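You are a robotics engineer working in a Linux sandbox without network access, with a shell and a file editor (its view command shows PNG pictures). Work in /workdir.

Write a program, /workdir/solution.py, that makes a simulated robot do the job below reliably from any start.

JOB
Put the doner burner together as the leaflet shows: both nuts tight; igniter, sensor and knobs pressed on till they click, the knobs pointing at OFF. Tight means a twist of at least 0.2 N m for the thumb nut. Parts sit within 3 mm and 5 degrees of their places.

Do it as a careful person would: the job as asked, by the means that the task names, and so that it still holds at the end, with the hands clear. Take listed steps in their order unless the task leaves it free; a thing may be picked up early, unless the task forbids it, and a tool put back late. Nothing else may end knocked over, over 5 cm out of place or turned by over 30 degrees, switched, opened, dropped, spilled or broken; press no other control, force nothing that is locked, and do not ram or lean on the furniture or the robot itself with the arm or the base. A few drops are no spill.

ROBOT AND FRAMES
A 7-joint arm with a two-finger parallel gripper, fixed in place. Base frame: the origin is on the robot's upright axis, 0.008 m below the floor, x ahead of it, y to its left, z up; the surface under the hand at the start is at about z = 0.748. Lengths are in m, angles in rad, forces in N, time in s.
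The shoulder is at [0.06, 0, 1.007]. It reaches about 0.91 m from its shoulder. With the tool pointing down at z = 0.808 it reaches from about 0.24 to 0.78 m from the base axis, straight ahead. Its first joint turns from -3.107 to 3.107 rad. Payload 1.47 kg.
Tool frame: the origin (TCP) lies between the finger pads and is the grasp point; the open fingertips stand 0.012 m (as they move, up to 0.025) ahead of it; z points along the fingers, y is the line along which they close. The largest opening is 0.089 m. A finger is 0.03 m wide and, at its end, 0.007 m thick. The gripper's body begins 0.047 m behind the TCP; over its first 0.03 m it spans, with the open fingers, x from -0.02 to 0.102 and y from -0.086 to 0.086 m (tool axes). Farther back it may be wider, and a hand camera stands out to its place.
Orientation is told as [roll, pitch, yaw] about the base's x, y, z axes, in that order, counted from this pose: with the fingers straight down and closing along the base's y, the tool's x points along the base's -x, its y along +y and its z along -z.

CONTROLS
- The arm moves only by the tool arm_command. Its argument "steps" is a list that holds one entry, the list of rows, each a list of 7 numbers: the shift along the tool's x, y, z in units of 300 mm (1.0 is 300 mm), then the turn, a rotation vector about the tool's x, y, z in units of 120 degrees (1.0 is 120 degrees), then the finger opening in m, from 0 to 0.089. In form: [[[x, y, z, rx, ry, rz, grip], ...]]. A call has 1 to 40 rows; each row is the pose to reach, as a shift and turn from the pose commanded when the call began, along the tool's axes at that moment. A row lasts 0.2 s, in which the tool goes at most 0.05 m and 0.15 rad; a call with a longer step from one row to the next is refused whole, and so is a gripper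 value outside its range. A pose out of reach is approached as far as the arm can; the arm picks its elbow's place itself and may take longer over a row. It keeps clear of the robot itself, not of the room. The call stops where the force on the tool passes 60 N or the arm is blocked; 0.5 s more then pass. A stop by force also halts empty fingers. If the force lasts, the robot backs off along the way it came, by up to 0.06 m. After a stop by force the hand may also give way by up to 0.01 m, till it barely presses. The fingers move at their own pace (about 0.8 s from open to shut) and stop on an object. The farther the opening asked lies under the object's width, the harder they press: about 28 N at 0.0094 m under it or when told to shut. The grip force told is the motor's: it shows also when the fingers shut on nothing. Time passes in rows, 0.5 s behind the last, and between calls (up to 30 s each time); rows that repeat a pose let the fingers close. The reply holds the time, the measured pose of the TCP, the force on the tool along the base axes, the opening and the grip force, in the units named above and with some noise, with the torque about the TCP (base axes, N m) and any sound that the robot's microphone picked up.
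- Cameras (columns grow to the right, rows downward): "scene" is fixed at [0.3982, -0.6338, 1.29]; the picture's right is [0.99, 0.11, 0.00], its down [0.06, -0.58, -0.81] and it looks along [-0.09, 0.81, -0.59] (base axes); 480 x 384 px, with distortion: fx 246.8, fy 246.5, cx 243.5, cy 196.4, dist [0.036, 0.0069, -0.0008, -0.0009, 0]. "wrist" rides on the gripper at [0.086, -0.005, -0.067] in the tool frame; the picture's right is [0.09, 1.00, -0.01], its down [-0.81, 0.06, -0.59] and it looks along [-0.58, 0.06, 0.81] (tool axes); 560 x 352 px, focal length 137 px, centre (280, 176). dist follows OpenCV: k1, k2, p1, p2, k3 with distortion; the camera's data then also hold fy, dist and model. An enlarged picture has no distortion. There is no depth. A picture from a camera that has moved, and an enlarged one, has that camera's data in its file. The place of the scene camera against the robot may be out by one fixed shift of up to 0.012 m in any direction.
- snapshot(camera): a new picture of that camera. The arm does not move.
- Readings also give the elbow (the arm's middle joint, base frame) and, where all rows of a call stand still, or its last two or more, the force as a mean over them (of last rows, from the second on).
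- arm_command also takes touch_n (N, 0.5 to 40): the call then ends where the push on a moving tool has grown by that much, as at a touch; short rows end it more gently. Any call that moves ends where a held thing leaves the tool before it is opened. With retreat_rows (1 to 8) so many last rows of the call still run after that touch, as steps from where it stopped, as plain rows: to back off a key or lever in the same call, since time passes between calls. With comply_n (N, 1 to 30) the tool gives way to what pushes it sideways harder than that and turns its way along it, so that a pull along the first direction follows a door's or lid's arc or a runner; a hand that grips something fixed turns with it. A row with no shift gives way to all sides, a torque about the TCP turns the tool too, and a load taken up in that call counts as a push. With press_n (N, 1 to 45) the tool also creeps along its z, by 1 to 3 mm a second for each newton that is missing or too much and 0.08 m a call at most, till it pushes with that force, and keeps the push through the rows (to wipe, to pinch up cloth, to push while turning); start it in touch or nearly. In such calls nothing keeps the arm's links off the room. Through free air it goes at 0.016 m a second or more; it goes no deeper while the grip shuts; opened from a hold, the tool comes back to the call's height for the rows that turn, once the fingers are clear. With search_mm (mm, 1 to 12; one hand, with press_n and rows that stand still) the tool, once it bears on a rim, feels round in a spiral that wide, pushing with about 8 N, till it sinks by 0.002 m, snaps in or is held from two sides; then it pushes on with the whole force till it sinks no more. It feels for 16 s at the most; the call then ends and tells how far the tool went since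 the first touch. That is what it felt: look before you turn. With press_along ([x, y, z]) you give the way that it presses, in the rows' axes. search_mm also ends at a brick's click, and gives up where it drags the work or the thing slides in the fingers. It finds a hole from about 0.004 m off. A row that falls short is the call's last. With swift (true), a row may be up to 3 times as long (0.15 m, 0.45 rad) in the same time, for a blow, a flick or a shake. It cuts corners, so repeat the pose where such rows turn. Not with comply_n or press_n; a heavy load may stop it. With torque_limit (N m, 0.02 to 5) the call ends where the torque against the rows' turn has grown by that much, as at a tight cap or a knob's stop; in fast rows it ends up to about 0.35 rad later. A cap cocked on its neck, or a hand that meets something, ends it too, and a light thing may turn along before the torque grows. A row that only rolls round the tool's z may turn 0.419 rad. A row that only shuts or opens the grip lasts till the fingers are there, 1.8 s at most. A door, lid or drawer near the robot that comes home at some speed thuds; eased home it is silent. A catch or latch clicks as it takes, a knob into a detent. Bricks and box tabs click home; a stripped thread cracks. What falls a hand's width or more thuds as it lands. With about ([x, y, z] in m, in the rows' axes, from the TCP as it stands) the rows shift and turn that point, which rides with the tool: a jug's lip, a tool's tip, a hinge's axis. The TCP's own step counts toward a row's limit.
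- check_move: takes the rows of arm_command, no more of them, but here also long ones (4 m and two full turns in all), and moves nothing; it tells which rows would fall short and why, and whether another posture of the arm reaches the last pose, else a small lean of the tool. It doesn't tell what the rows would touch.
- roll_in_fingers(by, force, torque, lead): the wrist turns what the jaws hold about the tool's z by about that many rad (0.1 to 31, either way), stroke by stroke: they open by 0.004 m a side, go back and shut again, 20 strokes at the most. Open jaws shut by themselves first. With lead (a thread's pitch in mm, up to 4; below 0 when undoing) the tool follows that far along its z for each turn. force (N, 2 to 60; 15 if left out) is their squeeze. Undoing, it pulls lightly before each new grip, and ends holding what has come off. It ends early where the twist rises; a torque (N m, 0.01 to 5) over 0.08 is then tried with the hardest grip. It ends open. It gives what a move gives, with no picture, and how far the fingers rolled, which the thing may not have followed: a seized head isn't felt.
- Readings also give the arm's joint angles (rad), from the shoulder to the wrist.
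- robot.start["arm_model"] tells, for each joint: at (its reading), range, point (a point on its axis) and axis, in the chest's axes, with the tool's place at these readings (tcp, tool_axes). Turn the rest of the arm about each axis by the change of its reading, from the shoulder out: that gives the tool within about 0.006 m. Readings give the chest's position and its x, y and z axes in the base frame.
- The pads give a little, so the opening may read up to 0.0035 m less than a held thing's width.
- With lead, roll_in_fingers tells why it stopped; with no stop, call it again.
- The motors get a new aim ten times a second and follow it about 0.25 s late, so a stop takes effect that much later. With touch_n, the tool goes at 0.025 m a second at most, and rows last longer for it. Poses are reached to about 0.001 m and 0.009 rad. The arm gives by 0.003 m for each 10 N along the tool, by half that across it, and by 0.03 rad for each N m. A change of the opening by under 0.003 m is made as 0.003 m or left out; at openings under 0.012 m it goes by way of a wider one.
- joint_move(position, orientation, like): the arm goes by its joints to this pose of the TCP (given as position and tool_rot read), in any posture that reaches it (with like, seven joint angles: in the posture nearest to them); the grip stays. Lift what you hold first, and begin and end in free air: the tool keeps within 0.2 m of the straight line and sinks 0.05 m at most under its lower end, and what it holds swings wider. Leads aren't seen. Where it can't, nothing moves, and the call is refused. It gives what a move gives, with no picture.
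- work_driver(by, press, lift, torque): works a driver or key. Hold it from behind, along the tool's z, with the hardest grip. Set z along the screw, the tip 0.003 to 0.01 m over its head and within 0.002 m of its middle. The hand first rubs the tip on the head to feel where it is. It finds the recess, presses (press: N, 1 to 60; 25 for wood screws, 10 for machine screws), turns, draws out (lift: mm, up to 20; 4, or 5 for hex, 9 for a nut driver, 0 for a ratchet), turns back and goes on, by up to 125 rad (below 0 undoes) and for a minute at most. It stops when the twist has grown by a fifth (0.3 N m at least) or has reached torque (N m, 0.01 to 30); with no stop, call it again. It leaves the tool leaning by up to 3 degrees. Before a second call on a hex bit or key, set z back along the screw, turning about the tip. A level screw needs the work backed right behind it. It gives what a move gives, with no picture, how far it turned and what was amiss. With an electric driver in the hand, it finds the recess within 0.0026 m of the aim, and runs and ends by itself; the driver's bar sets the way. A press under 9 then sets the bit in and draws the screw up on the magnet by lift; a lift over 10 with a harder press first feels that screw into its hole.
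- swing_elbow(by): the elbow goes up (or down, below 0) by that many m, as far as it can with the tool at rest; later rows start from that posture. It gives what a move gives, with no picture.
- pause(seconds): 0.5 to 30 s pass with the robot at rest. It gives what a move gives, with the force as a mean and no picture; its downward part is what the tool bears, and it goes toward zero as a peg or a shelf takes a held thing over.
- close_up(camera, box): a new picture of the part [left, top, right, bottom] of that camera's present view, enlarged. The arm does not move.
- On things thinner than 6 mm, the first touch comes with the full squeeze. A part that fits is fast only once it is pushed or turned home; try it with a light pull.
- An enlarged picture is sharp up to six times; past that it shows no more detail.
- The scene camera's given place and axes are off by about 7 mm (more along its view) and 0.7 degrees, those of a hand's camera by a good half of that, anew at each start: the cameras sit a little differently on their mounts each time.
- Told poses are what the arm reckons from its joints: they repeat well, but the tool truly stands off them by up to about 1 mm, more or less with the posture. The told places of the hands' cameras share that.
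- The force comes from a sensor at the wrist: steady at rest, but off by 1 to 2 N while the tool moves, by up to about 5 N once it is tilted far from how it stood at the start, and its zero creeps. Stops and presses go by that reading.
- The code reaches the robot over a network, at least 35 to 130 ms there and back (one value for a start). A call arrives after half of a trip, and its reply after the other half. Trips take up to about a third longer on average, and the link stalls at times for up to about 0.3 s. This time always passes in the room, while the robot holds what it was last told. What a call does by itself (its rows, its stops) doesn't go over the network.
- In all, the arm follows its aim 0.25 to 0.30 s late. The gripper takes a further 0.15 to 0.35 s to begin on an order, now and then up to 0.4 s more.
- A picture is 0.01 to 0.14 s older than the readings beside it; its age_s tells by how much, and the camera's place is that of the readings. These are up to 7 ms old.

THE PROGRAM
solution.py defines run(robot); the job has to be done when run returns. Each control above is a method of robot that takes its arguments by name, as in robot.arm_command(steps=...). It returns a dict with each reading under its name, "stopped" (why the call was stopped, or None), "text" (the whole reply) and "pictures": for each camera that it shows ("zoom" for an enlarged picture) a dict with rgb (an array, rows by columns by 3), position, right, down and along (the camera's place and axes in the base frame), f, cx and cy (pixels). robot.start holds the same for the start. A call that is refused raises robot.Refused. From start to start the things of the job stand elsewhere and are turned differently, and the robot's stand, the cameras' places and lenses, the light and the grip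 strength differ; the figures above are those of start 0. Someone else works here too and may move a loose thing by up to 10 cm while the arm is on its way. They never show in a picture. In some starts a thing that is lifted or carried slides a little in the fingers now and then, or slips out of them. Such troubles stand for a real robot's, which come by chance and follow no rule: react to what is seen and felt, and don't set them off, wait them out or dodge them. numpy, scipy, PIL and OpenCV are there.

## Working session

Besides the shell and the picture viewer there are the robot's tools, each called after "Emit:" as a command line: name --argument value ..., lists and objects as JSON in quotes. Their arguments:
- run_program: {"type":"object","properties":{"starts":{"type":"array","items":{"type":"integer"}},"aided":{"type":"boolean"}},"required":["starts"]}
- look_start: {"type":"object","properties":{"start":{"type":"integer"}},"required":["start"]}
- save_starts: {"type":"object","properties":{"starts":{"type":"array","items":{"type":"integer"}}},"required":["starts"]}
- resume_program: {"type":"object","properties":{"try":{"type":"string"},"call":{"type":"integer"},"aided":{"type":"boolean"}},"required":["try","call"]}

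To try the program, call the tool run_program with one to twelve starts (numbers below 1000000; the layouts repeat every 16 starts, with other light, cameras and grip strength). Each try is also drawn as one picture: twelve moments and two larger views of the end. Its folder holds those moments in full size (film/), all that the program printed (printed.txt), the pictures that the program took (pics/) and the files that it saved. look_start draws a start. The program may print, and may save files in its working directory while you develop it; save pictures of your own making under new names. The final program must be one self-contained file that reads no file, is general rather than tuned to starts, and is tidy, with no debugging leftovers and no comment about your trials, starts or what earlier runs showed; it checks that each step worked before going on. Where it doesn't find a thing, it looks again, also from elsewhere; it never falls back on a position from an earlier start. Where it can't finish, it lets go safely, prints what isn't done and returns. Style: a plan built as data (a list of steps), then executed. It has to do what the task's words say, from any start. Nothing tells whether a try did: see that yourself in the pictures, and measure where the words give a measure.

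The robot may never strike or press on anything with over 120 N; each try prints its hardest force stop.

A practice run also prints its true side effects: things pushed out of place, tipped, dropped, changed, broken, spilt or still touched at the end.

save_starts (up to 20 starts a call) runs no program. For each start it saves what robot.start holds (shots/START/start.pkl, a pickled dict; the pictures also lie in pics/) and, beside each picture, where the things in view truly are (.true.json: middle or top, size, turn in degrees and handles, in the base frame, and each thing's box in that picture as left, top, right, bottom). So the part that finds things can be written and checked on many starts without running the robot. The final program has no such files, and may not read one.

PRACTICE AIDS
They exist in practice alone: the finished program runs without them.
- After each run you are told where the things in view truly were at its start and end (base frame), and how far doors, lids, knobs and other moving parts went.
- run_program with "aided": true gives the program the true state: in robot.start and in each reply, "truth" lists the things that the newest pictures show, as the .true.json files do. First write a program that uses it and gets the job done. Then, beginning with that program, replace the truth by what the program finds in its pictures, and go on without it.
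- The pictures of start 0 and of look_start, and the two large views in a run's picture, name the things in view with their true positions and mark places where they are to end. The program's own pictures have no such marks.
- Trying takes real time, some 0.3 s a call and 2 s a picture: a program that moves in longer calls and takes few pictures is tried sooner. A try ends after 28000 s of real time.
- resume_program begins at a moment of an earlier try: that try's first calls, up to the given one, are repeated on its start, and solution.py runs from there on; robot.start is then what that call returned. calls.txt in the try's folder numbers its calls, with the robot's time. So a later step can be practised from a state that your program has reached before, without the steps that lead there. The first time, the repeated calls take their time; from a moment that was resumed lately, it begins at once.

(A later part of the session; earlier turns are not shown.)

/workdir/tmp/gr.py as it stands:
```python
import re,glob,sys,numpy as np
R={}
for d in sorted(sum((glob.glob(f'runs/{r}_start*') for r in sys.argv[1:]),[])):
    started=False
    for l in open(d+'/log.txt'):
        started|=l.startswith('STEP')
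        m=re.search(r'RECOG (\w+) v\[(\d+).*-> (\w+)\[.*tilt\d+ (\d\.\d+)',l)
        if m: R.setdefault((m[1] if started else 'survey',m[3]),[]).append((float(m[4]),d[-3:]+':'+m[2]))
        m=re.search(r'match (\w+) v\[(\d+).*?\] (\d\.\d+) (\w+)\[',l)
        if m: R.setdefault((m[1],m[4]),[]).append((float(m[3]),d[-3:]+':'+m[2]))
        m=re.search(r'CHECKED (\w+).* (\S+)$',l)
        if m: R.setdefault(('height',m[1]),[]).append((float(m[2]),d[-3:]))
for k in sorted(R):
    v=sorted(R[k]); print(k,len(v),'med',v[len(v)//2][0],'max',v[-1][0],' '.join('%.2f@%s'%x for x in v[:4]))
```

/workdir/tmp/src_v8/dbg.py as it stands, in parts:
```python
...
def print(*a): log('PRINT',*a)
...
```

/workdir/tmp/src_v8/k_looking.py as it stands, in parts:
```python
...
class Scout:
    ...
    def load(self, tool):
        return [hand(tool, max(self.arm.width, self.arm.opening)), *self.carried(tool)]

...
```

Emit:
run_program --starts '[120,121,122,123,124,125,126,127,128,129,130,131]'

```text
start 120: the program ran to its end; ended at 1619 s after 1039 calls; force stops 0; side effects: none; picture: runs/038_start120/film.png
truly, at the start (base frame, m): burner case middle [0.725, 0.194, 0.792], turned -73.0 degrees; burner tile middle [0.438, 0.471, 0.755], turned -44.0 degrees; burner tile middle [0.682, 0.459, 0.755], turned -125.0 degrees; burner tile middle [0.344, 0.226, 0.755], turned 30.0 degrees; burner tile middle [0.467, 0.629, 0.755], turned 122.0 degrees; burner guard middle [0.517, 0.262, 0.766], turned -96.0 degrees; spacer middle [0.523, -0.252, 0.76], turned 158.0 degrees; spacer middle [0.62, -0.015, 0.76], turned -13.0 degrees; thumb nut middle [0.744, -0.092, 0.764], turned -104.0 degrees; gas knob middle [0.55, -0.112, 0.763], turned -166.0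 degrees; spark igniter middle [0.717, -0.154, 0.781], turned -49.0 degrees; thumb nut middle [0.835, -0.109, 0.756], turned -124.0 degrees; gas knob middle [0.627, -0.259, 0.77], turned 16.0 degrees; flame sensor middle [0.753, -0.22, 0.781], turned 95.0 degrees; parts board middle [0.689, -0.153, 0.76], turned -85.0 degrees
truly, at the end (base frame, m): burner case middle [0.725, 0.194, 0.792], turned -73.0 degrees; burner tile middle [0.724, 0.312, 0.798], turned -73.0 degrees; burner tile middle [0.743, 0.247, 0.798], turned -74.0 degrees; burner tile middle [0.763, 0.182, 0.798], turned -73.0 degrees; burner tile middle [0.782, 0.118, 0.798], turned -73.0 degrees; burner guard middle [0.754, 0.214, 0.817], turned 107.0 degrees; spacer middle [0.709, 0.365, 0.802], turned -95.0 degrees; thumb nut middle [0.709, 0.365, 0.827], turned -135.0 degrees; gas knob middle [0.654, 0.311, 0.81], turned -74.0 degrees; spark igniter middle [0.693, 0.267, 0.817], turned -15.0 degrees; thumb nut middle [0.798, 0.065, 0.827], turned 170.0 degrees; gas knob middle [0.722, 0.08, 0.81], turned -73.0 degrees; flame sensor middle [0.731, 0.138, 0.817], turned 118.0 degrees; burner leaflet middle [0.947, 0.25, 0.873], turned -78.0 degrees; parts board middle [0.689, -0.153, 0.76], turned -85.0 degrees; guard rest middle [0.537, 0.266, 0.756], turned -86.0 degrees

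start 121: the program ran to its end; ended at 1644 s after 1006 calls; force stops 0; side effects: none; picture: runs/038_start121/film.png
truly, at the start (base frame, m): burner case middle [0.709, 0.039, 0.793], turned -92.0 degrees; burner tile middle [0.519, 0.399, 0.755], turned 79.0 degrees; burner tile middle [0.385, 0.11, 0.755], turned 13.0 degrees; burner tile middle [0.511, 0.263, 0.755], turned 142.0 degrees; burner tile middle [0.629, 0.405, 0.755], turned -86.0 degrees; burner guard middle [0.535, 0.022, 0.767], turned 113.0 degrees; spacer middle [0.439, -0.005, 0.76], turned 130.0 degrees; spacer middle [0.724, -0.378, 0.76], turned -22.0 degrees; thumb nut middle [0.753, -0.258, 0.756], turned 45.0 degrees; gas knob middle [0.517, -0.254, 0.77], turned -168.0 degrees; spark igniter middle [0.595, -0.392, 0.782], turned -113.0 degrees; thumb nut middle [0.489, -0.012, 0.756], turned 118.0 degrees; gas knob middle [0.62, -0.462, 0.763], turned -117.0 degrees; flame sensor middle [0.597, -0.299, 0.782], turned 80.0 degrees; parts board middle [0.538, -0.302, 0.76], turned -71.0 degrees
truly, at the end (base frame, m): burner case middle [0.709, 0.039, 0.793], turned -92.0 degrees; burner tile middle [0.741, -0.055, 0.799], turned -92.0 degrees; burner tile middle [0.743, 0.015, 0.799], turned 88.0 degrees; burner tile middle [0.748, 0.154, 0.799], turned -92.0 degrees; burner tile middle [0.745, 0.084, 0.799], turned -92.0 degrees; burner guard middle [0.745, 0.05, 0.818], turned -92.0 degrees; spacer middle [0.75, 0.211, 0.803], turned 52.0 degrees; thumb nut middle [0.739, -0.111, 0.829], turned -84.0 degrees; gas knob middle [0.678, 0.176, 0.811], turned -92.0 degrees; spark igniter middle [0.702, 0.12, 0.819], turned -55.0 degrees; thumb nut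 middle [0.75, 0.21, 0.829], turned -92.0 degrees; gas knob middle [0.669, -0.072, 0.811], turned -92.0 degrees; flame sensor middle [0.697, -0.018, 0.819], turned 109.0 degrees; guard rest middle [0.553, 0.026, 0.756], turned -80.0 degrees; parts board middle [0.538, -0.302, 0.76], turned -71.0 degrees; burner leaflet middle [0.961, 0.111, 0.876], turned -72.0 degrees

start 122: the program ran to its end; ended at 1504 s after 994 calls; force stops 0; side effects: none; picture: runs/038_start122/film.png
truly, at the start (base frame, m): burner case middle [0.723, 0.026, 0.778], turned -85.0 degrees; burner tile middle [0.593, 0.542, 0.738], turned -160.0 degrees; burner tile middle [0.763, 0.371, 0.738], turned -91.0 degrees; burner tile middle [0.444, 0.381, 0.738], turned -8.0 degrees; burner tile middle [0.629, 0.341, 0.738], turned -35.0 degrees; burner guard middle [0.55, 0.078, 0.75], turned 83.0 degrees; spacer middle [0.503, -0.154, 0.743], turned -39.0 degrees; spacer middle [0.381, -0.31, 0.743], turned 161.0 degrees; thumb nut middle [0.759, -0.297, 0.739], turned -57.0 degrees; gas knob middle [0.624, -0.367, 0.754], turned -52.0 degrees; spark igniter middle [0.687, -0.37, 0.766], turned 158.0 degrees; thumb nut middle [0.594, -0.256, 0.747], turned -117.0 degrees; gas knob middle [0.549, -0.477, 0.746], turned 153.0 degrees; flame sensor middle [0.67, -0.305, 0.766], turned -55.0 degrees; guard rest middle [0.55, 0.078, 0.739], turned -97.0 degrees
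truly, at the end (base frame, m): burner case middle [0.723, 0.026, 0.778], turned -85.0 degrees; burner tile middle [0.762, 0.004, 0.784], turned 94.0 degrees; burner tile middle [0.767, -0.069, 0.784], turned 95.0 degrees; burner tile middle [0.75, 0.151, 0.784], turned 95.0 degrees; burner tile middle [0.755, 0.077, 0.784], turned 95.0 degrees; burner guard middle [0.759, 0.042, 0.804], turned -85.0 degrees; spacer middle [0.746, 0.209, 0.789], turned -151.0 degrees; thumb nut middle [0.745, 0.21, 0.816], turned -3.0 degrees; gas knob middle [0.674, 0.165, 0.797], turned -85.0 degrees; spark igniter middle [0.706, 0.11, 0.805], turned -167.0 degrees; thumb nut middle [0.772, -0.127, 0.816], turned -118.0 degrees; gas knob middle [0.695, -0.095, 0.797], turned -86.0 degrees; flame sensor middle [0.717, -0.035, 0.805], turned -37.0 degrees; burner leaflet middle [0.94, 0.042, 0.854], turned -87.0 degrees; guard rest middle [0.55, 0.077, 0.739], turned -97.0 degrees; parts board middle [0.606, -0.306, 0.743], turned -73.0 degrees

start 123: the program ran to its end; ended at 1569 s after 987 calls; force stops 0; side effects: none; picture: runs/038_start123/film.png
truly, at the start (base frame, m): burner case middle [0.649, 0.099, 0.777], turned -64.0 degrees; burner tile middle [0.355, 0.44, 0.738], turned -44.0 degrees; burner tile middle [0.754, 0.421, 0.738], turned -36.0 degrees; burner tile middle [0.659, 0.355, 0.738], turned 155.0 degrees; burner tile middle [0.531, 0.398, 0.738], turned -7.0 degrees; burner guard middle [0.456, 0.095, 0.75], turned 103.0 degrees; spacer middle [0.527, -0.105, 0.742], turned -84.0 degrees; spacer middle [0.528, -0.393, 0.742], turned -148.0 degrees; thumb nut middle [0.463, -0.45, 0.738], turned 146.0 degrees; gas knob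 middle [0.344, -0.25, 0.745], turned 162.0 degrees; spark igniter middle [0.694, -0.357, 0.765], turned 56.0 degrees; thumb nut middle [0.421, -0.386, 0.738], turned -51.0 degrees; gas knob middle [0.631, -0.373, 0.753], turned -22.0 degrees; flame sensor middle [0.719, -0.375, 0.765], turned -119.0 degrees; parts board middle [0.648, -0.333, 0.742], turned -55.0 degrees; guard rest middle [0.442, 0.118, 0.738], turned -72.0 degrees
truly, at the end (base frame, m): burner case middle [0.649, 0.099, 0.777], turned -64.0 degrees; burner tile middle [0.629, 0.222, 0.783], turned 116.0 degrees; burner tile middle [0.723, 0.029, 0.783], turned 116.0 degrees; burner tile middle [0.66, 0.159, 0.783], turned 116.0 degrees; burner tile middle [0.692, 0.094, 0.783], turned -64.0 degrees; burner guard middle [0.675, 0.126, 0.803], turned -64.0 degrees; spacer middle [0.603, 0.276, 0.787], turned 3.0 degrees; thumb nut middle [0.603, 0.275, 0.814], turned 48.0 degrees; gas knob middle [0.667, -0.021, 0.796], turned -64.0 degrees; spark igniter middle [0.603, 0.17, 0.803], turned 97.0 degrees; thumb nut middle [0.749, -0.024, 0.814], turned -81.0 degrees; gas knob middle [0.554, 0.209, 0.796], turned -64.0 degrees; flame sensor middle [0.666, 0.041, 0.803], turned -82.0 degrees; burner leaflet middle [0.938, 0.05, 0.863], turned -86.0 degrees; guard rest middle [0.442, 0.118, 0.738], turned -72.0 degrees; parts board middle [0.648, -0.333, 0.742], turned -55.0 degrees

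start 124: the program ran to its end; ended at 1656 s after 1048 calls; force stops 0; side effects: none; picture: runs/038_start124/film.png
truly, at the start (base frame, m): burner case middle [0.698, -0.09, 0.784], turned -84.0 degrees; burner tile middle [0.637, 0.158, 0.744], turned 86.0 degrees; burner tile middle [0.709, 0.233, 0.744], turned -52.0 degrees; burner tile middle [0.633, 0.283, 0.744], turned 135.0 degrees; burner tile middle [0.336, 0.062, 0.744], turned 71.0 degrees; burner guard middle [0.516, -0.096, 0.756], turned 88.0 degrees; spacer middle [0.462, -0.196, 0.749], turned 55.0 degrees; spacer middle [0.454, -0.275, 0.749], turned 105.0 degrees; thumb nut middle [0.729, -0.359, 0.745], turned 96.0 degrees; gas knob middle [0.501, -0.425, 0.761], turned -119.0 degrees; spark igniter middle [0.609, -0.474, 0.773], turned -102.0 degrees; thumb nut middle [0.438, -0.353, 0.745], turned -79.0 degrees; gas knob middle [0.4, -0.479, 0.752], turned 93.0 degrees; flame sensor middle [0.574, -0.551, 0.773], turned 1.0 degrees; guard rest middle [0.533, -0.084, 0.745], turned -89.0 degrees
truly, at the end (base frame, m): burner case middle [0.698, -0.09, 0.784], turned -84.0 degrees; burner tile middle [0.737, -0.11, 0.79], turned -84.0 degrees; burner tile middle [0.723, 0.034, 0.79], turned -84.0 degrees; burner tile middle [0.73, -0.039, 0.79], turned 96.0 degrees; burner tile middle [0.745, -0.183, 0.79], turned -84.0 degrees; burner guard middle [0.734, -0.073, 0.81], turned 96.0 degrees; spacer middle [0.718, 0.094, 0.795], turned 111.0 degrees; thumb nut middle [0.717, 0.093, 0.822], turned 8.0 degrees; gas knob middle [0.672, -0.211, 0.803], turned -85.0 degrees; spark igniter middle [0.68, -0.006, 0.811], turned -53.0 degrees; thumb nut middle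 [0.75, -0.242, 0.822], turned 146.0 degrees; gas knob middle [0.647, 0.048, 0.803], turned -84.0 degrees; flame sensor middle [0.694, -0.151, 0.811], turned 37.0 degrees; burner leaflet middle [0.943, -0.121, 0.874], turned -92.0 degrees; guard rest middle [0.533, -0.084, 0.745], turned -89.0 degrees; parts board middle [0.555, -0.45, 0.749], turned -94.0 degrees

start 125: the program ran to its end; ended at 1048 s after 517 calls; force stops 0; side effects: none; picture: runs/038_start125/film.png
truly, at the start (base frame, m): burner case middle [0.392, 0.642, 0.784], turned -25.0 degrees; burner tile middle [0.007, 0.584, 0.746], turned -151.0 degrees; burner tile middle [-0.104, 0.708, 0.746], turned -155.0 degrees; burner tile middle [0.088, 0.429, 0.746], turned 17.0 degrees; burner tile middle [0.113, 0.688, 0.746], turned 33.0 degrees; burner guard middle [0.29, 0.497, 0.757], turned -47.0 degrees; spacer middle [0.663, 0.114, 0.75], turned 76.0 degrees; spacer middle [0.683, 0.458, 0.75], turned 111.0 degrees; thumb nut middle [0.575, 0.335, 0.754], turned -105.0 degrees; gas knob middle [0.418, 0.174, 0.753], turned -155.0 degrees; spark igniter middle [0.724, 0.309, 0.773], turned -68.0 degrees; thumb nut middle [0.744, 0.525, 0.746], turned 6.0 degrees; gas knob middle [0.623, 0.16, 0.753], turned -82.0 degrees; flame sensor middle [0.666, 0.319, 0.773], turned 96.0 degrees; parts board middle [0.637, 0.311, 0.75], turned -14.0 degrees
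truly, at the end (base frame, m): burner case middle [0.392, 0.642, 0.784], turned -25.0 degrees; burner tile middle [0.007, 0.584, 0.746], turned -151.0 degrees; burner tile middle [-0.104, 0.708, 0.746], turned -155.0 degrees; burner tile middle [0.088, 0.429, 0.746], turned 17.0 degrees; burner tile middle [0.113, 0.688, 0.746], turned 33.0 degrees; burner guard middle [0.29, 0.497, 0.757], turned -47.0 degrees; spacer middle [0.663, 0.114, 0.75], turned 76.0 degrees; spacer middle [0.683, 0.458, 0.75], turned 111.0 degrees; thumb nut middle [0.575, 0.335, 0.754], turned -105.0 degrees; gas knob middle [0.418, 0.174, 0.753], turned -155.0 degrees; spark igniter middle [0.724, 0.309, 0.773], turned -68.0 degrees; thumb nut middle [0.744, 0.525, 0.746], turned 6.0 degrees; gas knob middle [0.623, 0.16, 0.753], turned -82.0 degrees; flame sensor middle [0.666, 0.319, 0.773], turned 96.0 degrees

start 126: the program ran to its end; ended at 1539 s after 963 calls; force stops 0; side effects: none; picture: runs/038_start126/film.png
truly, at the start (base frame, m): burner case middle [0.7, 0.169, 0.791], turned -72.0 degrees; burner tile middle [0.561, 0.454, 0.752], turned 101.0 degrees; burner tile middle [0.298, 0.396, 0.752], turned 51.0 degrees; burner tile middle [0.543, 0.586, 0.752], turned 178.0 degrees; burner tile middle [0.777, 0.412, 0.752], turned 78.0 degrees; burner guard middle [0.492, 0.218, 0.763], turned 89.0 degrees; spacer middle [0.758, -0.152, 0.756], turned 15.0 degrees; spacer middle [0.503, -0.281, 0.756], turned -125.0 degrees; thumb nut middle [0.835, -0.163, 0.752], turned 84.0 degrees; gas knob middle [0.562, -0.266, 0.768], turned -37.0 degrees; spark igniter middle [0.651, -0.299, 0.779], turned 148.0 degrees; thumb nut middle [0.392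, -0.25, 0.752], turned 177.0 degrees; gas knob middle [0.494, -0.343, 0.76], turned 7.0 degrees; flame sensor middle [0.65, -0.239, 0.779], turned -3.0 degrees; guard rest middle [0.492, 0.218, 0.752], turned -91.0 degrees; parts board middle [0.61, -0.238, 0.756], turned -94.0 degrees
truly, at the end (base frame, m): burner case middle [0.7, 0.169, 0.791], turned -72.0 degrees; burner tile middle [0.741, 0.158, 0.796], turned -72.0 degrees; burner tile middle [0.72, 0.226, 0.796], turned 108.0 degrees; burner tile middle [0.763, 0.091, 0.796], turned 108.0 degrees; burner tile middle [0.696, 0.293, 0.796], turned 108.0 degrees; burner guard middle [0.73, 0.192, 0.816], turned -72.0 degrees; spacer middle [0.68, 0.347, 0.801], turned -78.0 degrees; thumb nut middle [0.679, 0.347, 0.827], turned 66.0 degrees; gas knob middle [0.623, 0.289, 0.809], turned -72.0 degrees; spark igniter middle [0.665, 0.245, 0.817], turned -169.0 degrees; thumb nut middle [0.781, 0.036, 0.827], turned 42.0 degrees; gas knob middle [0.702, 0.05, 0.809], turned -72.0 degrees; flame sensor middle [0.709, 0.11, 0.817], turned 33.0 degrees; burner leaflet middle [0.944, 0.126, 0.877], turned -90.0 degrees; guard rest middle [0.491, 0.218, 0.752], turned -91.0 degrees; parts board middle [0.61, -0.238, 0.756], turned -94.0 degrees

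start 127: the program ran to its end; ended at 1649 s after 1004 calls; force stops 0; side effects: none; picture: runs/038_start127/film.png
truly, at the start (base frame, m): burner case middle [0.701, -0.066, 0.781], turned -80.0 degrees; burner tile middle [0.548, 0.196, 0.743], turned 69.0 degrees; burner tile middle [0.33, 0.118, 0.743], turned -14.0 degrees; burner tile middle [0.556, 0.43, 0.743], turned 60.0 degrees; burner tile middle [0.654, 0.291, 0.743], turned 158.0 degrees; burner guard middle [0.54, -0.052, 0.754], turned -94.0 degrees; spacer middle [0.522, -0.26, 0.747], turned 67.0 degrees; spacer middle [0.474, -0.363, 0.747], turned -80.0 degrees; thumb nut middle [0.467, -0.2, 0.744], turned 175.0 degrees; gas knob middle [0.579, -0.428, 0.758], turned -96.0 degrees; spark igniter middle [0.631, -0.462, 0.769], turned -47.0 degrees; thumb nut middle [0.363, -0.038, 0.744], turned -2.0 degrees; gas knob middle [0.351, -0.461, 0.75], turned -8.0 degrees; flame sensor middle [0.66, -0.424, 0.769], turned -137.0 degrees; guard rest middle [0.531, -0.027, 0.743], turned -81.0 degrees
truly, at the end (base frame, m): burner case middle [0.7, -0.066, 0.781], turned -80.0 degrees; burner tile middle [0.713, 0.051, 0.786], turned -80.0 degrees; burner tile middle [0.726, -0.016, 0.786], turned -80.0 degrees; burner tile middle [0.751, -0.149, 0.786], turned -80.0 degrees; burner tile middle [0.737, -0.082, 0.786], turned 100.0 degrees; burner guard middle [0.732, -0.048, 0.805], turned -80.0 degrees; spacer middle [0.705, 0.107, 0.79], turned 152.0 degrees; thumb nut middle [0.76, -0.204, 0.815], turned -27.0 degrees; gas knob middle [0.642, 0.059, 0.798], turned -80.0 degrees; spark igniter middle [0.677, 0.011, 0.805], turned -13.0 degrees; thumb nut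 middle [0.704, 0.106, 0.815], turned 156.0 degrees; gas knob middle [0.685, -0.181, 0.798], turned -80.0 degrees; flame sensor middle [0.701, -0.124, 0.805], turned -110.0 degrees; burner leaflet middle [0.944, -0.033, 0.867], turned -77.0 degrees; guard rest middle [0.531, -0.026, 0.743], turned -81.0 degrees; parts board middle [0.609, -0.4, 0.747], turned -99.0 degrees

start 128: the program ran to its end; ended at 1399 s after 873 calls; force stops 0; side effects: none; picture: runs/038_start128/film.png
truly, at the start (base frame, m): burner case middle [0.644, 0.073, 0.79], turned -98.0 degrees; burner tile middle [0.332, 0.197, 0.754], turned 71.0 degrees; burner tile middle [0.359, 0.438, 0.754], turned -8.0 degrees; burner tile middle [0.586, 0.398, 0.754], turned -162.0 degrees; burner tile middle [0.519, 0.446, 0.754], turned 31.0 degrees; burner guard middle [0.483, 0.131, 0.766], turned -83.0 degrees; spacer middle [0.496, -0.077, 0.758], turned -118.0 degrees; spacer middle [0.779, 0.026, 0.758], turned 4.0 degrees; thumb nut middle [0.748, -0.321, 0.754], turned 58.0 degrees; gas knob middle [0.54, -0.276, 0.769], turned -105.0 degrees; spark igniter middle [0.623, -0.317, 0.779], turned -154.0 degrees; thumb nut middle [0.405, -0.324, 0.754], turned -178.0 degrees; gas knob middle [0.576, -0.343, 0.769], turned -19.0 degrees; flame sensor middle [0.641, -0.277, 0.779], turned -18.0 degrees; guard rest middle [0.467, 0.154, 0.755], turned -66.0 degrees
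truly, at the end (base frame, m): burner case middle [0.643, 0.073, 0.79], turned -98.0 degrees; burner tile middle [0.682, 0.112, 0.796], turned 82.0 degrees; burner tile middle [0.692, 0.178, 0.796], turned 82.0 degrees; burner tile middle [0.664, -0.02, 0.796], turned -98.0 degrees; burner tile middle [0.673, 0.046, 0.796], turned 82.0 degrees; burner guard middle [0.678, 0.078, 0.814], turned -98.0 degrees; spacer middle [0.7, 0.232, 0.8], turned -22.0 degrees; thumb nut middle [0.699, 0.231, 0.825], turned 164.0 degrees; gas knob middle [0.595, -0.029, 0.808], turned -98.0 degrees; spark igniter middle [0.645, 0.151, 0.815], turned -73.0 degrees; thumb nut middle [0.656, -0.073, 0.825], turned -68.0 degrees; gas knob middle [0.628, 0.206, 0.808], turned -98.0 degrees; flame sensor middle [0.626, 0.019, 0.815], turned 5.0 degrees; parts board middle [0.585, -0.248, 0.758], turned -71.0 degrees; guard rest middle [0.467, 0.154, 0.755], turned -66.0 degrees; burner leaflet middle [0.882, 0.184, 0.883], turned -79.0 degrees

start 129: the program ran to its end; ended at 1533 s after 951 calls; force stops 0; side effects: none; picture: runs/038_start129/film.png
truly, at the start (base frame, m): burner case middle [0.653, 0.353, 0.779], turned -88.0 degrees; burner tile middle [0.37, 0.539, 0.743], turned 109.0 degrees; burner tile middle [0.25, 0.558, 0.743], turned -46.0 degrees; burner tile middle [0.461, 0.592, 0.743], turned -130.0 degrees; burner tile middle [0.284, 0.317, 0.743], turned 132.0 degrees; burner guard middle [0.498, 0.238, 0.755], turned -85.0 degrees; spacer middle [0.449, 0.097, 0.747], turned 6.0 degrees; spacer middle [0.428, 0.137, 0.747], turned -36.0 degrees; thumb nut middle [0.495, -0.123, 0.743], turned 59.0 degrees; gas knob middle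 [0.581, -0.068, 0.757], turned -107.0 degrees; spark igniter middle [0.678, -0.118, 0.768], turned -22.0 degrees; thumb nut middle [0.751, 0.019, 0.743], turned -85.0 degrees; gas knob middle [0.737, -0.086, 0.75], turned -21.0 degrees; flame sensor middle [0.658, -0.076, 0.768], turned -64.0 degrees; guard rest middle [0.511, 0.247, 0.744], turned -78.0 degrees
truly, at the end (base frame, m): burner case middle [0.653, 0.353, 0.779], turned -87.0 degrees; burner tile middle [0.689, 0.267, 0.784], turned 93.0 degrees; burner tile middle [0.683, 0.398, 0.784], turned -87.0 degrees; burner tile middle [0.68, 0.464, 0.784], turned -88.0 degrees; burner tile middle [0.687, 0.332, 0.784], turned 93.0 degrees; burner guard middle [0.685, 0.365, 0.802], turned -88.0 degrees; spacer middle [0.678, 0.518, 0.788], turned -49.0 degrees; thumb nut middle [0.678, 0.517, 0.813], turned 45.0 degrees; gas knob middle [0.613, 0.479, 0.796], turned -87.0 degrees; spark igniter middle [0.64, 0.429, 0.803], turned 26.0 degrees; thumb nut middle [0.692, 0.214, 0.813], turned -97.0 degrees; gas knob middle [0.624, 0.245, 0.796], turned -87.0 degrees; flame sensor middle [0.646, 0.298, 0.803], turned -20.0 degrees; guard rest middle [0.511, 0.247, 0.744], turned -78.0 degrees; burner leaflet middle [0.92, 0.239, 0.88], turned -73.0 degrees

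start 130: the program ran to its end; ended at 1757 s after 928 calls; force stops 0; side effects: none; picture: runs/038_start130/film.png
truly, at the start (base frame, m): burner case middle [0.676, -0.073, 0.786], turned -114.0 degrees; burner tile middle [0.802, 0.209, 0.745], turned -75.0 degrees; burner tile middle [0.682, 0.259, 0.745], turned 68.0 degrees; burner tile middle [0.454, 0.054, 0.745], turned 118.0 degrees; burner tile middle [0.408, 0.22, 0.745], turned 1.0 degrees; burner guard middle [0.52, 0.03, 0.756], turned 66.0 degrees; spacer middle [0.417, -0.151, 0.75], turned -106.0 degrees; thumb nut middle [0.485, -0.456, 0.754], turned 28.0 degrees; gas knob middle [0.429, -0.359, 0.761], turned 130.0 degrees; spark igniter middle [0.538, -0.398, 0.773], turned 173.0 degrees; thumb nut middle [0.63, -0.338, 0.745], turned 138.0 degrees; gas knob middle [0.272, -0.366, 0.753], turned -113.0 degrees; flame sensor middle [0.53, -0.459, 0.773], turned -173.0 degrees; guard rest middle [0.54, 0.02, 0.745], turned -109.0 degrees
truly, at the end (base frame, m): burner case middle [0.676, -0.073, 0.786], turned -114.0 degrees; burner tile middle [0.762, 0.025, 0.792], turned -114.0 degrees; burner tile middle [0.731, -0.043, 0.792], turned 65.0 degrees; burner tile middle [0.67, -0.179, 0.792], turned -114.0 degrees; burner tile middle [0.7, -0.11, 0.792], turned 66.0 degrees; burner guard middle [0.516, 0.033, 0.755], turned 64.0 degrees; spacer middle [0.494, -0.58, 0.75], turned 85.0 degrees; spacer middle [0.417, -0.151, 0.75], turned -106.0 degrees; thumb nut middle [0.485, -0.456, 0.754], turned 28.0 degrees; gas knob middle [0.429, -0.359, 0.761], turned 130.0 degrees; thumb nut middle [0.63, -0.338, 0.745], turned 138.0 degrees; gas knob middle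 [0.272, -0.366, 0.753], turned -113.0 degrees; flame sensor middle [0.757, -0.483, 0.744], turned -26.0 degrees; parts board middle [0.507, -0.371, 0.75], turned -108.0 degrees; burner leaflet middle [0.907, -0.13, 0.879], turned -107.0 degrees

start 131: the program ran to its end; ended at 1453 s after 924 calls; force stops 0; side effects: none; picture: runs/038_start131/film.png
truly, at the start (base frame, m): burner case middle [0.673, -0.03, 0.794], turned -86.0 degrees; burner tile middle [0.684, 0.238, 0.755], turned 22.0 degrees; burner tile middle [0.324, 0.369, 0.755], turned 171.0 degrees; burner tile middle [0.426, 0.393, 0.755], turned -137.0 degrees; burner tile middle [0.514, 0.265, 0.755], turned -121.0 degrees; burner guard middle [0.413, -0.043, 0.766], turned 107.0 degrees; spacer middle [0.354, -0.281, 0.76], turned -52.0 degrees; spacer middle [0.591, -0.316, 0.768], turned -127.0 degrees; thumb nut middle [0.699, -0.526, 0.756], turned 103.0 degrees; gas knob middle [0.466, -0.349, 0.767], turned 177.0 degrees; spark igniter middle [0.613, -0.378, 0.782], turned 108.0 degrees; thumb nut middle [0.479, -0.249, 0.756], turned -1.0 degrees; gas knob middle [0.589, -0.424, 0.771], turned -57.0 degrees; flame sensor middle [0.629, -0.474, 0.782], turned -63.0 degrees; guard rest middle [0.435, -0.028, 0.756], turned -68.0 degrees
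truly, at the end (base frame, m): burner case middle [0.673, -0.03, 0.794], turned -86.0 degrees; burner tile middle [0.71, -0.051, 0.799], turned 94.0 degrees; burner tile middle [0.699, 0.089, 0.799], turned -86.0 degrees; burner tile middle [0.704, 0.019, 0.799], turned 94.0 degrees; burner tile middle [0.715, -0.122, 0.799], turned 94.0 degrees; burner guard middle [0.707, -0.015, 0.819], turned 94.0 degrees; spacer middle [0.694, 0.147, 0.804], turned -49.0 degrees; thumb nut middle [0.694, 0.147, 0.83], turned -65.0 degrees; gas knob middle [0.645, -0.146, 0.812], turned -86.0 degrees; spark igniter middle [0.656, 0.051, 0.819], turned 110.0 degrees; thumb nut middle [0.719, -0.178, 0.83], turned 165.0 degrees; gas knob middle [0.626, 0.104, 0.812], turned -86.0 degrees; flame sensor middle [0.667, -0.089, 0.819], turned -28.0 degrees; burner leaflet middle [0.87, -0.003, 0.878], turned -88.0 degrees; guard rest middle [0.437, -0.027, 0.756], turned -68.0 degrees; parts board middle [0.571, -0.385, 0.76], turned -76.0 degrees
```

```bash
cd /workdir && ./sm 038; python3 tmp/gr.py 038 | head -24
```

```text
== /workdir/runs/038_start120 14 steps
PRINT nut 1: the fingers did not get hold of the nut
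TTTTFFTTTTFTTF
== /workdir/runs/038_start121 16 steps
PRINT spacer 1: the fingers did not get hold of the spacer
PRINT guard: the arm was stopped (stopped in row 4: the held thing left the tool; the commanded pose is now the measured one)
PRINT nut 2: the arm was stopped (stopped in row 4: the held thing left the tool; the commanded pose is now the measured one)
  SETDOWN nut
TTTTTTTTTTTTTTFT
== /workdir/runs/038_start122 14 steps
PRINT tile 2: the fingers did not get hold of the tile
  SETDOWN tile
TTTTTTTTTTFTTTTT
== /workdir/runs/038_start123 14 steps
  SETDOWN tile
PRINT nut 1: the arm was stopped (stopped in row 4: the held thing left the tool; the commanded pose is now the measured one)
  SETDOWN nut
  SETDOWN nut
TTTTTTTTTTTTTTTT
== /workdir/runs/038_start124 16 steps
PRINT tile 1: the arm was stopped (stopped in row 6: the held thing left the tool; the commanded pose is now the measured one)
PRINT tile 1: the fingers did not get hold of the tile
PRINT tile 4: the arm was stopped (stopped in row 1: the held thing left the tool; the commanded pose is now the measured one)
TTTTTTTTTFTTTTTT
== /workdir/runs/038_start125 1 steps
PRINT Stopped: no tile was found. Not done: tile 1, tile 2, tile 3, tile 4, igniter, sensor, spacer 1, spacer 2, guard, nut 1, nut 2, knob 1, knob 2.

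== /workdir/runs/038_start126 14 steps
  SETDOWN tile
PRINT nut 2: the arm was stopped (stopped in row 8: the held thing left the tool; the commanded pose is now the measured one)
TTTTTTTTTTTTTFFT
== /workdir/runs/038_start127 14 steps
PRINT nut 2: the fingers did not get hold of the nut
TTTTTTFTTTTTTTTF
== /workdir/runs/038_start128 13 steps
TTTTTTTTTTTTTTTT
== /workdir/runs/038_start129 13 steps
TTTTTTFTTTTTTTTT
== /workdir/runs/038_start130 8 steps
  SETDOWN tile
PRINT sensor: the arm was stopped (stopped in row 5: the held thing left the tool; the commanded pose is now the measured one)
PRINT sensor: the sensor is no longer where it was
PRINT Stopped: no sensor was found. Not done: sensor, spacer 1, spacer 2, guard, nut 1, nut 2, knob 1, knob 2.

== /workdir/runs/038_start131 13 steps
  SETDOWN tile
TTTTTTTTTTTTTTTT
('calibrate_on', 'case') 12 med 0.76 max 0.79 0.73@127:25 0.75@123:25 0.75@124:25 0.75@126:25
('check', 'guard') 10 med 0.95 max 1.07 0.91@124:126 0.91@126:112 0.91@131:114 0.92@121:121
('check', 'igniter') 11 med 1.12 max 1.2 1.04@129:72 1.06@128:82 1.09@120:74 1.11@130:92
('check', 'knob') 20 med 1.13 max 1.18 1.00@128:157 1.08@121:161 1.08@121:169 1.08@127:166
('check', 'nut') 40 med 0.96 max 1.0 0.90@122:131 0.90@127:149 0.90@129:114 0.91@124:150
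('check', 'sensor') 10 med 1.11 max 1.14 1.06@120:83 1.07@127:93 1.08@121:85 1.08@128:91
('check', 'spacer') 20 med 1.06 max 1.09 0.95@129:90 1.01@127:110 1.01@131:98 1.02@122:95
('check', 'tile') 44 med 0.98 max 1.08 0.88@130:76 0.92@126:70 0.92@128:66 0.93@120:40
('height', 'guard') 10 med 22.3 max 22.4 22.00@124 22.20@121 22.30@122 22.30@123
('height', 'igniter') 11 med 3.5 max 3.5 2.60@122 2.80@130 2.90@127 3.50@120
('height', 'knob') 20 med 7.0 max 7.0 5.90@121 6.40@127 7.00@120 7.00@120
('height', 'nut') 40 med 36.2 max 39.3 29.30@127 29.70@127 29.90@121 29.90@122
('height', 'sensor') 10 med 3.5 max 3.5 2.50@127 3.50@120 3.50@121 3.50@122
('height', 'spacer') 20 med -0.0 max 1.0 0.00@120 0.00@120 0.00@121 0.00@121
('height', 'tile') 44 med -0.0 max 1.1 -0.10@122 0.00@120 0.00@120 0.00@121
('inspect', 'guard') 11 med 1.2 max 1.26 1.05@123:105 1.13@126:107 1.17@122:106 1.17@124:121
('inspect', 'igniter') 11 med 1.0 max 1.12 0.84@131:75 0.87@127:79 0.95@120:69 0.95@130:87
('inspect', 'knob') 20 med 1.1 max 1.14 1.00@131:150 1.01@128:152 1.06@121:156 1.06@124:153
('inspect', 'nut') 29 med 1.0 max 1.04 0.00@127:137 0.85@123:117 0.87@123:121 0.88@121:140
('inspect', 'sensor') 62 med 0.5 max 1.15 0.26@130:100 0.29@130:111 0.32@130:195 0.33@130:132
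('inspect', 'spacer') 22 med 1.05 max 1.09 0.00@121:101 1.04@121:93 1.04@127:105 1.04@127:97
('inspect', 'tile') 71 med 1.0 max 1.12 0.21@125:123 0.21@125:148 0.21@125:156 0.22@125:96
('pick', 'guard') 11 med 0.81 max 0.85 0.76@123:107 0.78@121:118 0.78@127:115 0.79@126:109
('pick', 'igniter') 11 med 0.8 max 0.85 0.68@127:81 0.72@128:79 0.76@131:77 0.79@123:73
```

View /workdir/runs/038_start125/film.png

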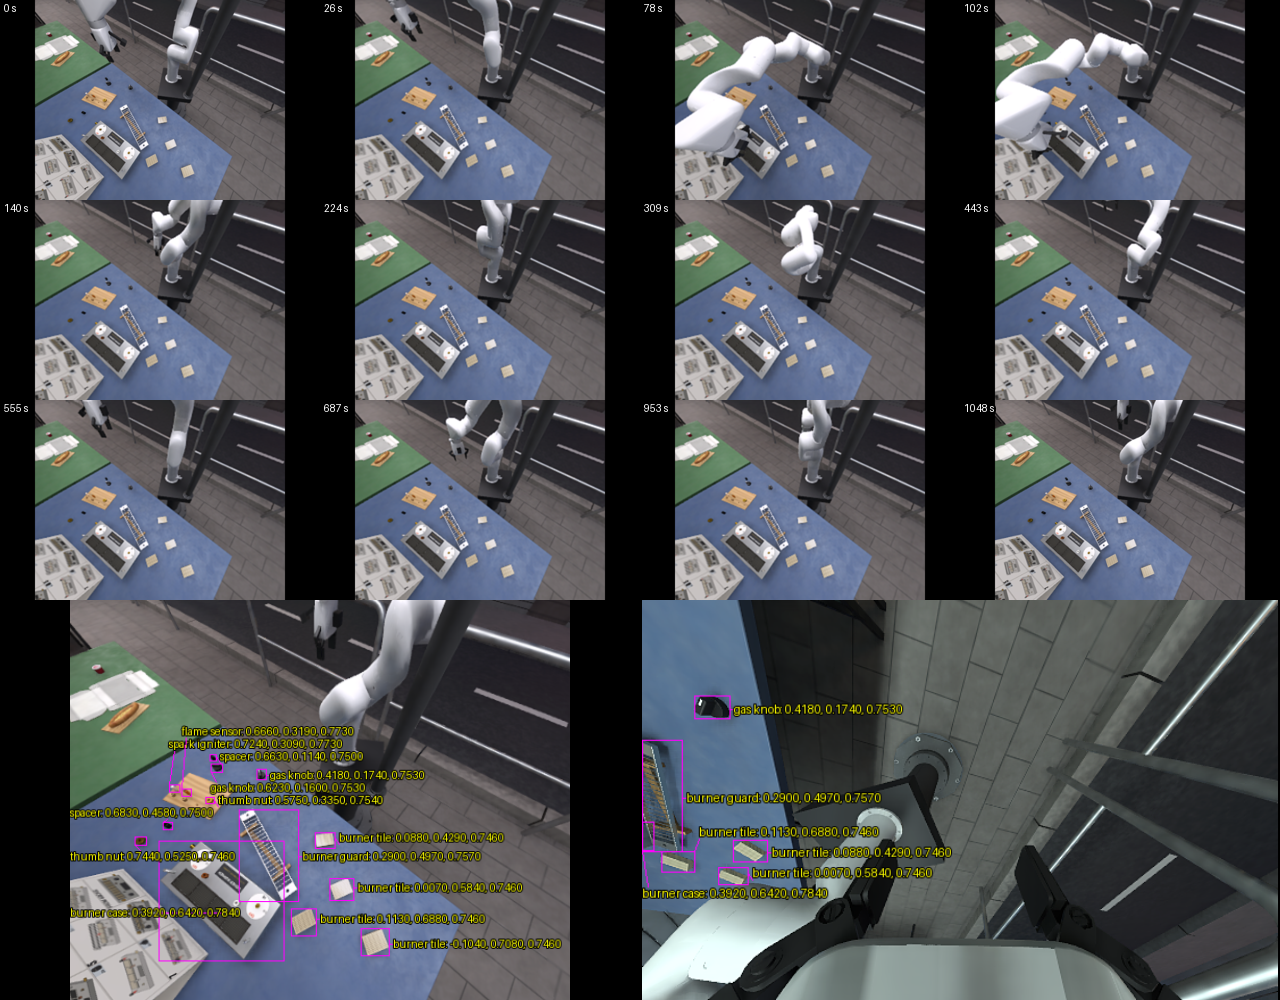

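View /workdir/runs/038_start130/film.png

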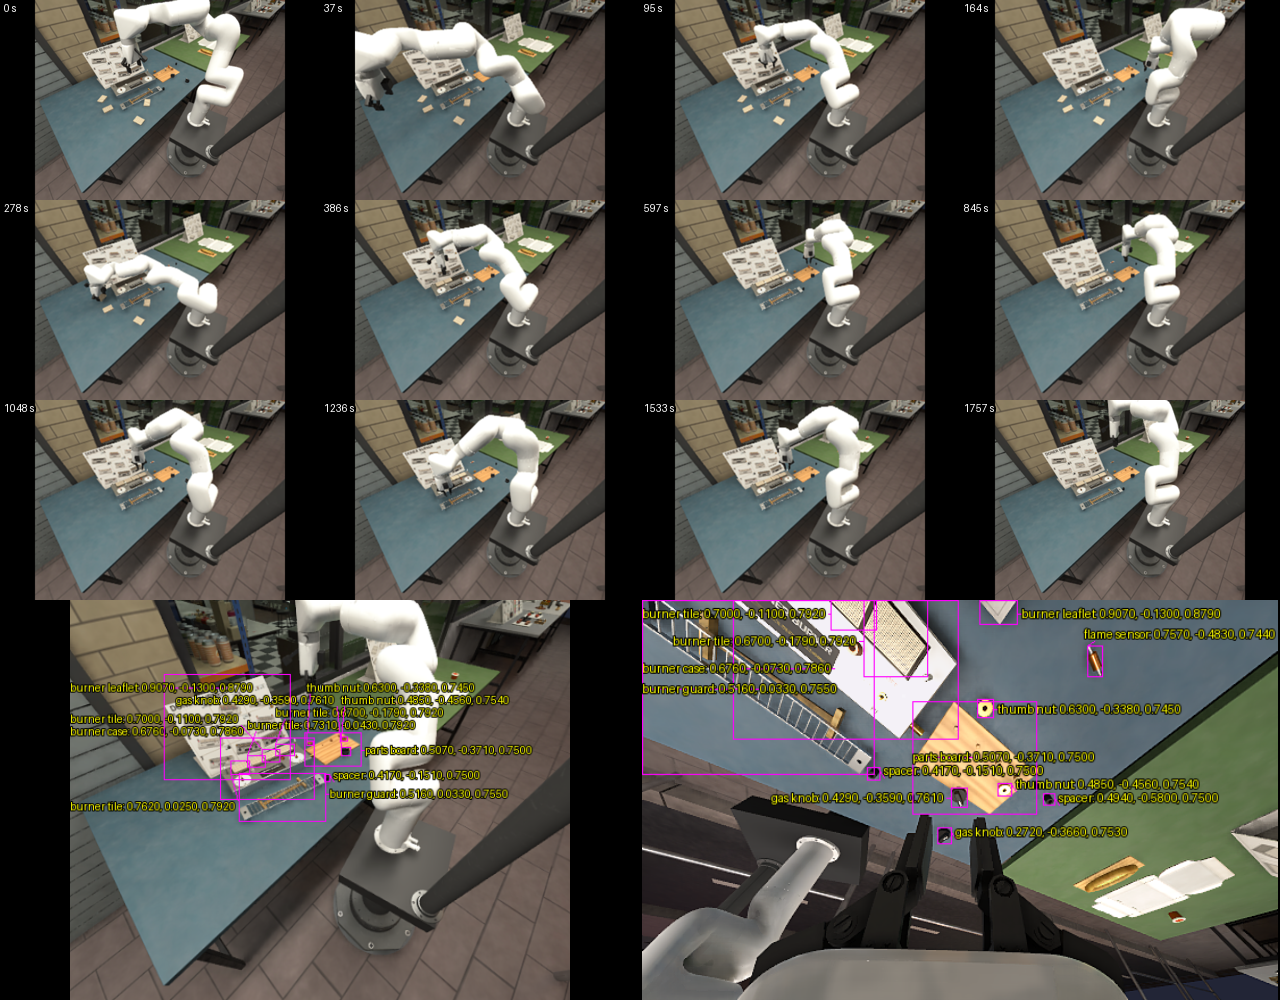

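Emit:
save_starts --starts '[125,141,157,173,189,205,221,237,253,269,200,201,202,203,204,206,207,208,209,210]'

```text
shots/125: start.pkl, pics/000_scene.true.json, pics/000_wrist.true.json
shots/141: start.pkl, pics/000_scene.true.json, pics/000_wrist.true.json
shots/157: start.pkl, pics/000_scene.true.json, pics/000_wrist.true.json
shots/173: start.pkl, pics/000_scene.true.json, pics/000_wrist.true.json
shots/189: start.pkl, pics/000_scene.true.json, pics/000_wrist.true.json
shots/205: start.pkl, pics/000_scene.true.json, pics/000_wrist.true.json
shots/221: start.pkl, pics/000_scene.true.json, pics/000_wrist.true.json
shots/237: start.pkl, pics/000_scene.true.json, pics/000_wrist.true.json
shots/253: start.pkl, pics/000_scene.true.json, pics/000_wrist.true.json
shots/269: start.pkl, pics/000_scene.true.json, pics/000_wrist.true.json
shots/200: start.pkl, pics/000_scene.true.json, pics/000_wrist.true.json
shots/201: start.pkl, pics/000_scene.true.json, pics/000_wrist.true.json
shots/202: start.pkl, pics/000_scene.true.json, pics/000_wrist.true.json
shots/203: start.pkl, pics/000_scene.true.json, pics/000_wrist.true.json
shots/204: start.pkl, pics/000_scene.true.json, pics/000_wrist.true.json
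shots/206: start.pkl, pics/000_scene.true.json, pics/000_wrist.true.json
shots/207: start.pkl, pics/000_scene.true.json, pics/000_wrist.true.json
shots/208: start.pkl, pics/000_scene.true.json, pics/000_wrist.true.json
shots/209: start.pkl, pics/000_scene.true.json, pics/000_wrist.true.json
shots/210: start.pkl, pics/000_scene.true.json, pics/000_wrist.true.json
```

```bash
cd /workdir; for d in runs/*_start*; do s=${d##*start}; [ -f $d/log.txt ] && echo "$((s%16)) $s $(grep -m1 'match calibrate_on' $d/log.txt | sed 's/.*case\[/[/' | cut -c1-40) $(head -1 $d/log.txt | cut -c1-70)"; done | grep yaw | sort -n -u -k1,1 -k2,2 | awk '{print}' | cut -c1-110 | awk '{k=$1; if(k!=p) print; else if (substr($3,1,5)!=q) print; p=k; q=substr($3,1,5)}'
```

```text
0 48 [0.6441 0.0711 0.7886] yaw-98 tilt0 TRUE   t0.0 __init__<__init__ [0.4175 0.1869 1.031 ] y-0.00 l0.00 q3 
1 49 [0.6522 0.3511 0.7775] yaw-88 tilt0 TRUE   t0.0 __init__<__init__ [0.4581 0.2735 1.0147] y-0.00 l0.00 q3 
2 2 [ 0.6769 -0.0748  0.785 ] yaw-115 tilt0    t0.0 __init__<__init__ [ 0.3924 -0.0124  1.0534] y0.00 l0.00 q3
3 51 [ 0.6737 -0.0308  0.7929] yaw-86 tilt0 T   t0.0 __init__<__init__ [ 0.4521 -0.2841  1.0147] y0.00 l0.00 q
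4 52 [0.6781 0.1422 0.7872] yaw-88 tilt0 TRUE   t0.0 __init__<__init__ [ 0.3592 -0.3163  1.0917] y-0.00 l0.00 
5 53 [ 0.6294 -0.2723  0.7836] yaw-106 tilt0    t0.0 __init__<__init__ [0.3868 0.0603 1.0728] y0.00 l0.00 q3 -
6 54 [0.679  0.1367 0.7914] yaw-80 tilt0 TRUE   t0.0 __init__<__init__ [ 0.3664 -0.1684  1.1041] y-0.00 l0.00 
7 55 [0.6564 0.2045 0.7896] yaw-83 tilt0 TRUE   t0.0 __init__<__init__ [ 0.4158 -0.0121  1.1039] y-0.00 l0.00 
8 56 [0.7255 0.1927 0.7926] yaw-73 tilt0 TRUE   t0.0 __init__<__init__ [0.2562 0.2528 1.0153] y-0.00 l0.00 q3 
9 9 [0.7102 0.0375 0.7923] yaw-92 tilt0 TRUE   t0.0 __init__<__init__ [0.4228 0.2851 1.0499] y-0.00 l0.00 q3 0
9 73 [0.7095 0.0371 0.7918] yaw-92 tilt0 TRUE   t0.0 __init__<__init__ [ 0.4185 -0.3317  1.0537] y-0.00 l0.00 
9 105 [0.7103 0.0375 0.7933] yaw-92 tilt0    t0.0 __init__<__init__ [ 0.4542 -0.2684  1.0622] y0.00 l0.00 q3 -
10 10 [0.7242 0.0259 0.7783] yaw-85 tilt0 TRUE   t0.0 __init__<__init__ [ 0.4034 -0.1932  1.0501] y0.00 l0.00 
11 11 [0.6495 0.0978 0.7771] yaw-64 tilt0 TRUE   t0.0 __init__<__init__ [ 0.4587 -0.0616  1.0275] y-0.00 l0.00
11 75 [0.65   0.0983 0.7771] yaw-64 tilt0 TRUE   t0.0 __init__<__init__ [0.4766 0.0284 1.0271] y-0.00 l0.00 q3
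11 107 [0.6495 0.0986 0.7756] yaw-64 tilt0    t0.0 __init__<__init__ [ 0.3492 -0.3312  1.061 ] y-0.00 l0.00 q3
12 12 [ 0.6985 -0.091   0.7851] yaw-85 tilt0 T   t0.0 __init__<__init__ [ 0.4162 -0.1506  1.0856] y0.00 l0.00 
13 13 [0.6557 0.2049 0.785 ] yaw-90 tilt0 TRUE   t0.0 __init__<__init__ [0.4422 0.1367 1.0224] y0.00 l0.00 q3 
13 125 [0.3944 0.6426 0.7838] yaw-25 tilt0    t0.0 __init__<__init__ [0.4253 0.1611 1.0585] y-0.00 l0.00 q3 -0
14 14 [0.7013 0.1681 0.7904] yaw-72 tilt0 TRUE   t0.0 __init__<__init__ [0.5293 0.044  1.0365] y-0.00 l0.00 q3
15 15 [ 0.7011 -0.0668  0.7792] yaw-80 tilt0 T   t0.0 __init__<__init__ [ 0.4287 -0.2432  1.055 ] y0.00 l0.00 
```

```bash
cd /workdir && cat > tmp/st.py <<'E'
import json,glob,pickle,sys,numpy as np
rows=[]
for d in glob.glob('shots/*'):
    s=int(d.split('/')[1])
    if s<int(sys.argv[1]): continue
    T=[]
    for f in glob.glob(d+'/pics/*.true.json'):
        j=json.load(open(f)); T+= j if isinstance(j,list) else j.get('things',j)
    st=pickle.load(open(d+'/start.pkl','rb'))
    c=[t for t in T if t['name']=='burner case']
    sc=st['pictures']['scene']
    rows.append((s%16,s,c and (c[0]['centre'],c[0]['yaw']),np.round(st['position'],2).tolist(),np.round(sc['position'],2).tolist(),np.round(sc['along'],2).tolist()))
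for r in sorted(rows): print(*r)
E
python3 tmp/st.py 120
```

```text
0 208 ([0.644, 0.073, 0.79], -98.0) [0.4, 0.03, 1.07] [0.4, 0.64, 1.45] [0.05, -0.73, -0.68]
1 209 ([0.653, 0.353, 0.779], -88.0) [0.37, 0.3, 1.08] [0.06, -0.48, 1.44] [0.46, 0.8, -0.4]
2 210 ([0.676, -0.073, 0.786], -114.0) [0.42, -0.16, 1.02] [0.22, 0.64, 1.28] [0.22, -0.7, -0.69]
8 200 ([0.725, 0.194, 0.792], -73.0) [0.38, -0.26, 1.06] [0.06, 0.49, 1.29] [0.64, -0.44, -0.63]
9 201 ([0.709, 0.039, 0.793], -92.0) [0.43, 0.32, 1.06] [0.23, -0.49, 1.45] [0.56, 0.43, -0.71]
10 202 ([0.723, 0.026, 0.778], -85.0) [0.26, -0.26, 1.04] [0.06, 0.64, 1.27] [0.41, -0.69, -0.6]
11 203 ([0.649, 0.099, 0.777], -64.0) [0.39, -0.24, 1.06] [0.06, 0.49, 1.43] [0.65, -0.27, -0.71]
12 204 ([0.698, -0.09, 0.784], -84.0) [0.43, -0.17, 1.01] [0.23, 0.64, 1.44] [0.42, -0.46, -0.78]
13 125 ([0.655, 0.205, 0.785], -90.0) [0.42, -0.18, 1.06] [0.06, -0.64, 1.45] [0.73, 0.55, -0.4]
13 141 ([0.655, 0.205, 0.785], -90.0) [0.27, -0.27, 1.0] [0.4, -0.49, 1.28] [0.13, 0.55, -0.82]
13 157 ([0.655, 0.205, 0.785], -90.0) [0.39, -0.02, 1.08] [0.06, 0.5, 1.44] [0.59, -0.24, -0.77]
13 173 ([0.655, 0.205, 0.785], -90.0) [0.45, -0.09, 1.09] [0.06, -0.64, 1.44] [0.62, 0.54, -0.58]
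13 189 ([0.655, 0.205, 0.785], -90.0) [0.44, -0.07, 1.09] [0.23, -0.49, 1.28] [0.49, 0.59, -0.64]
13 205 ([0.655, 0.205, 0.785], -90.0) [0.41, 0.21, 1.05] [0.4, -0.49, 1.44] [0.23, 0.59, -0.78]
13 221 ([0.655, 0.205, 0.785], -90.0) [0.53, -0.09, 1.01] [0.22, -0.49, 1.44] [0.1, 0.64, -0.76]
13 237 ([0.655, 0.205, 0.785], -90.0) [0.36, -0.31, 1.09] [0.22, 0.49, 1.44] [0.25, -0.48, -0.84]
13 253 ([0.655, 0.205, 0.785], -90.0) [0.46, -0.14, 1.05] [0.23, 0.49, 1.44] [0.47, -0.26, -0.84]
13 269 ([0.655, 0.205, 0.785], -90.0) [0.4, 0.35, 1.04] [0.06, -0.49, 1.28] [0.6, 0.53, -0.6]
14 206 ([0.7, 0.169, 0.791], -72.0) [0.38, 0.11, 1.08] [0.22, -0.63, 1.29] [0.23, 0.87, -0.44]
15 207 ([0.701, -0.066, 0.781], -80.0) [0.45, -0.29, 1.0] [0.22, 0.64, 1.44] [0.15, -0.59, -0.79]
```

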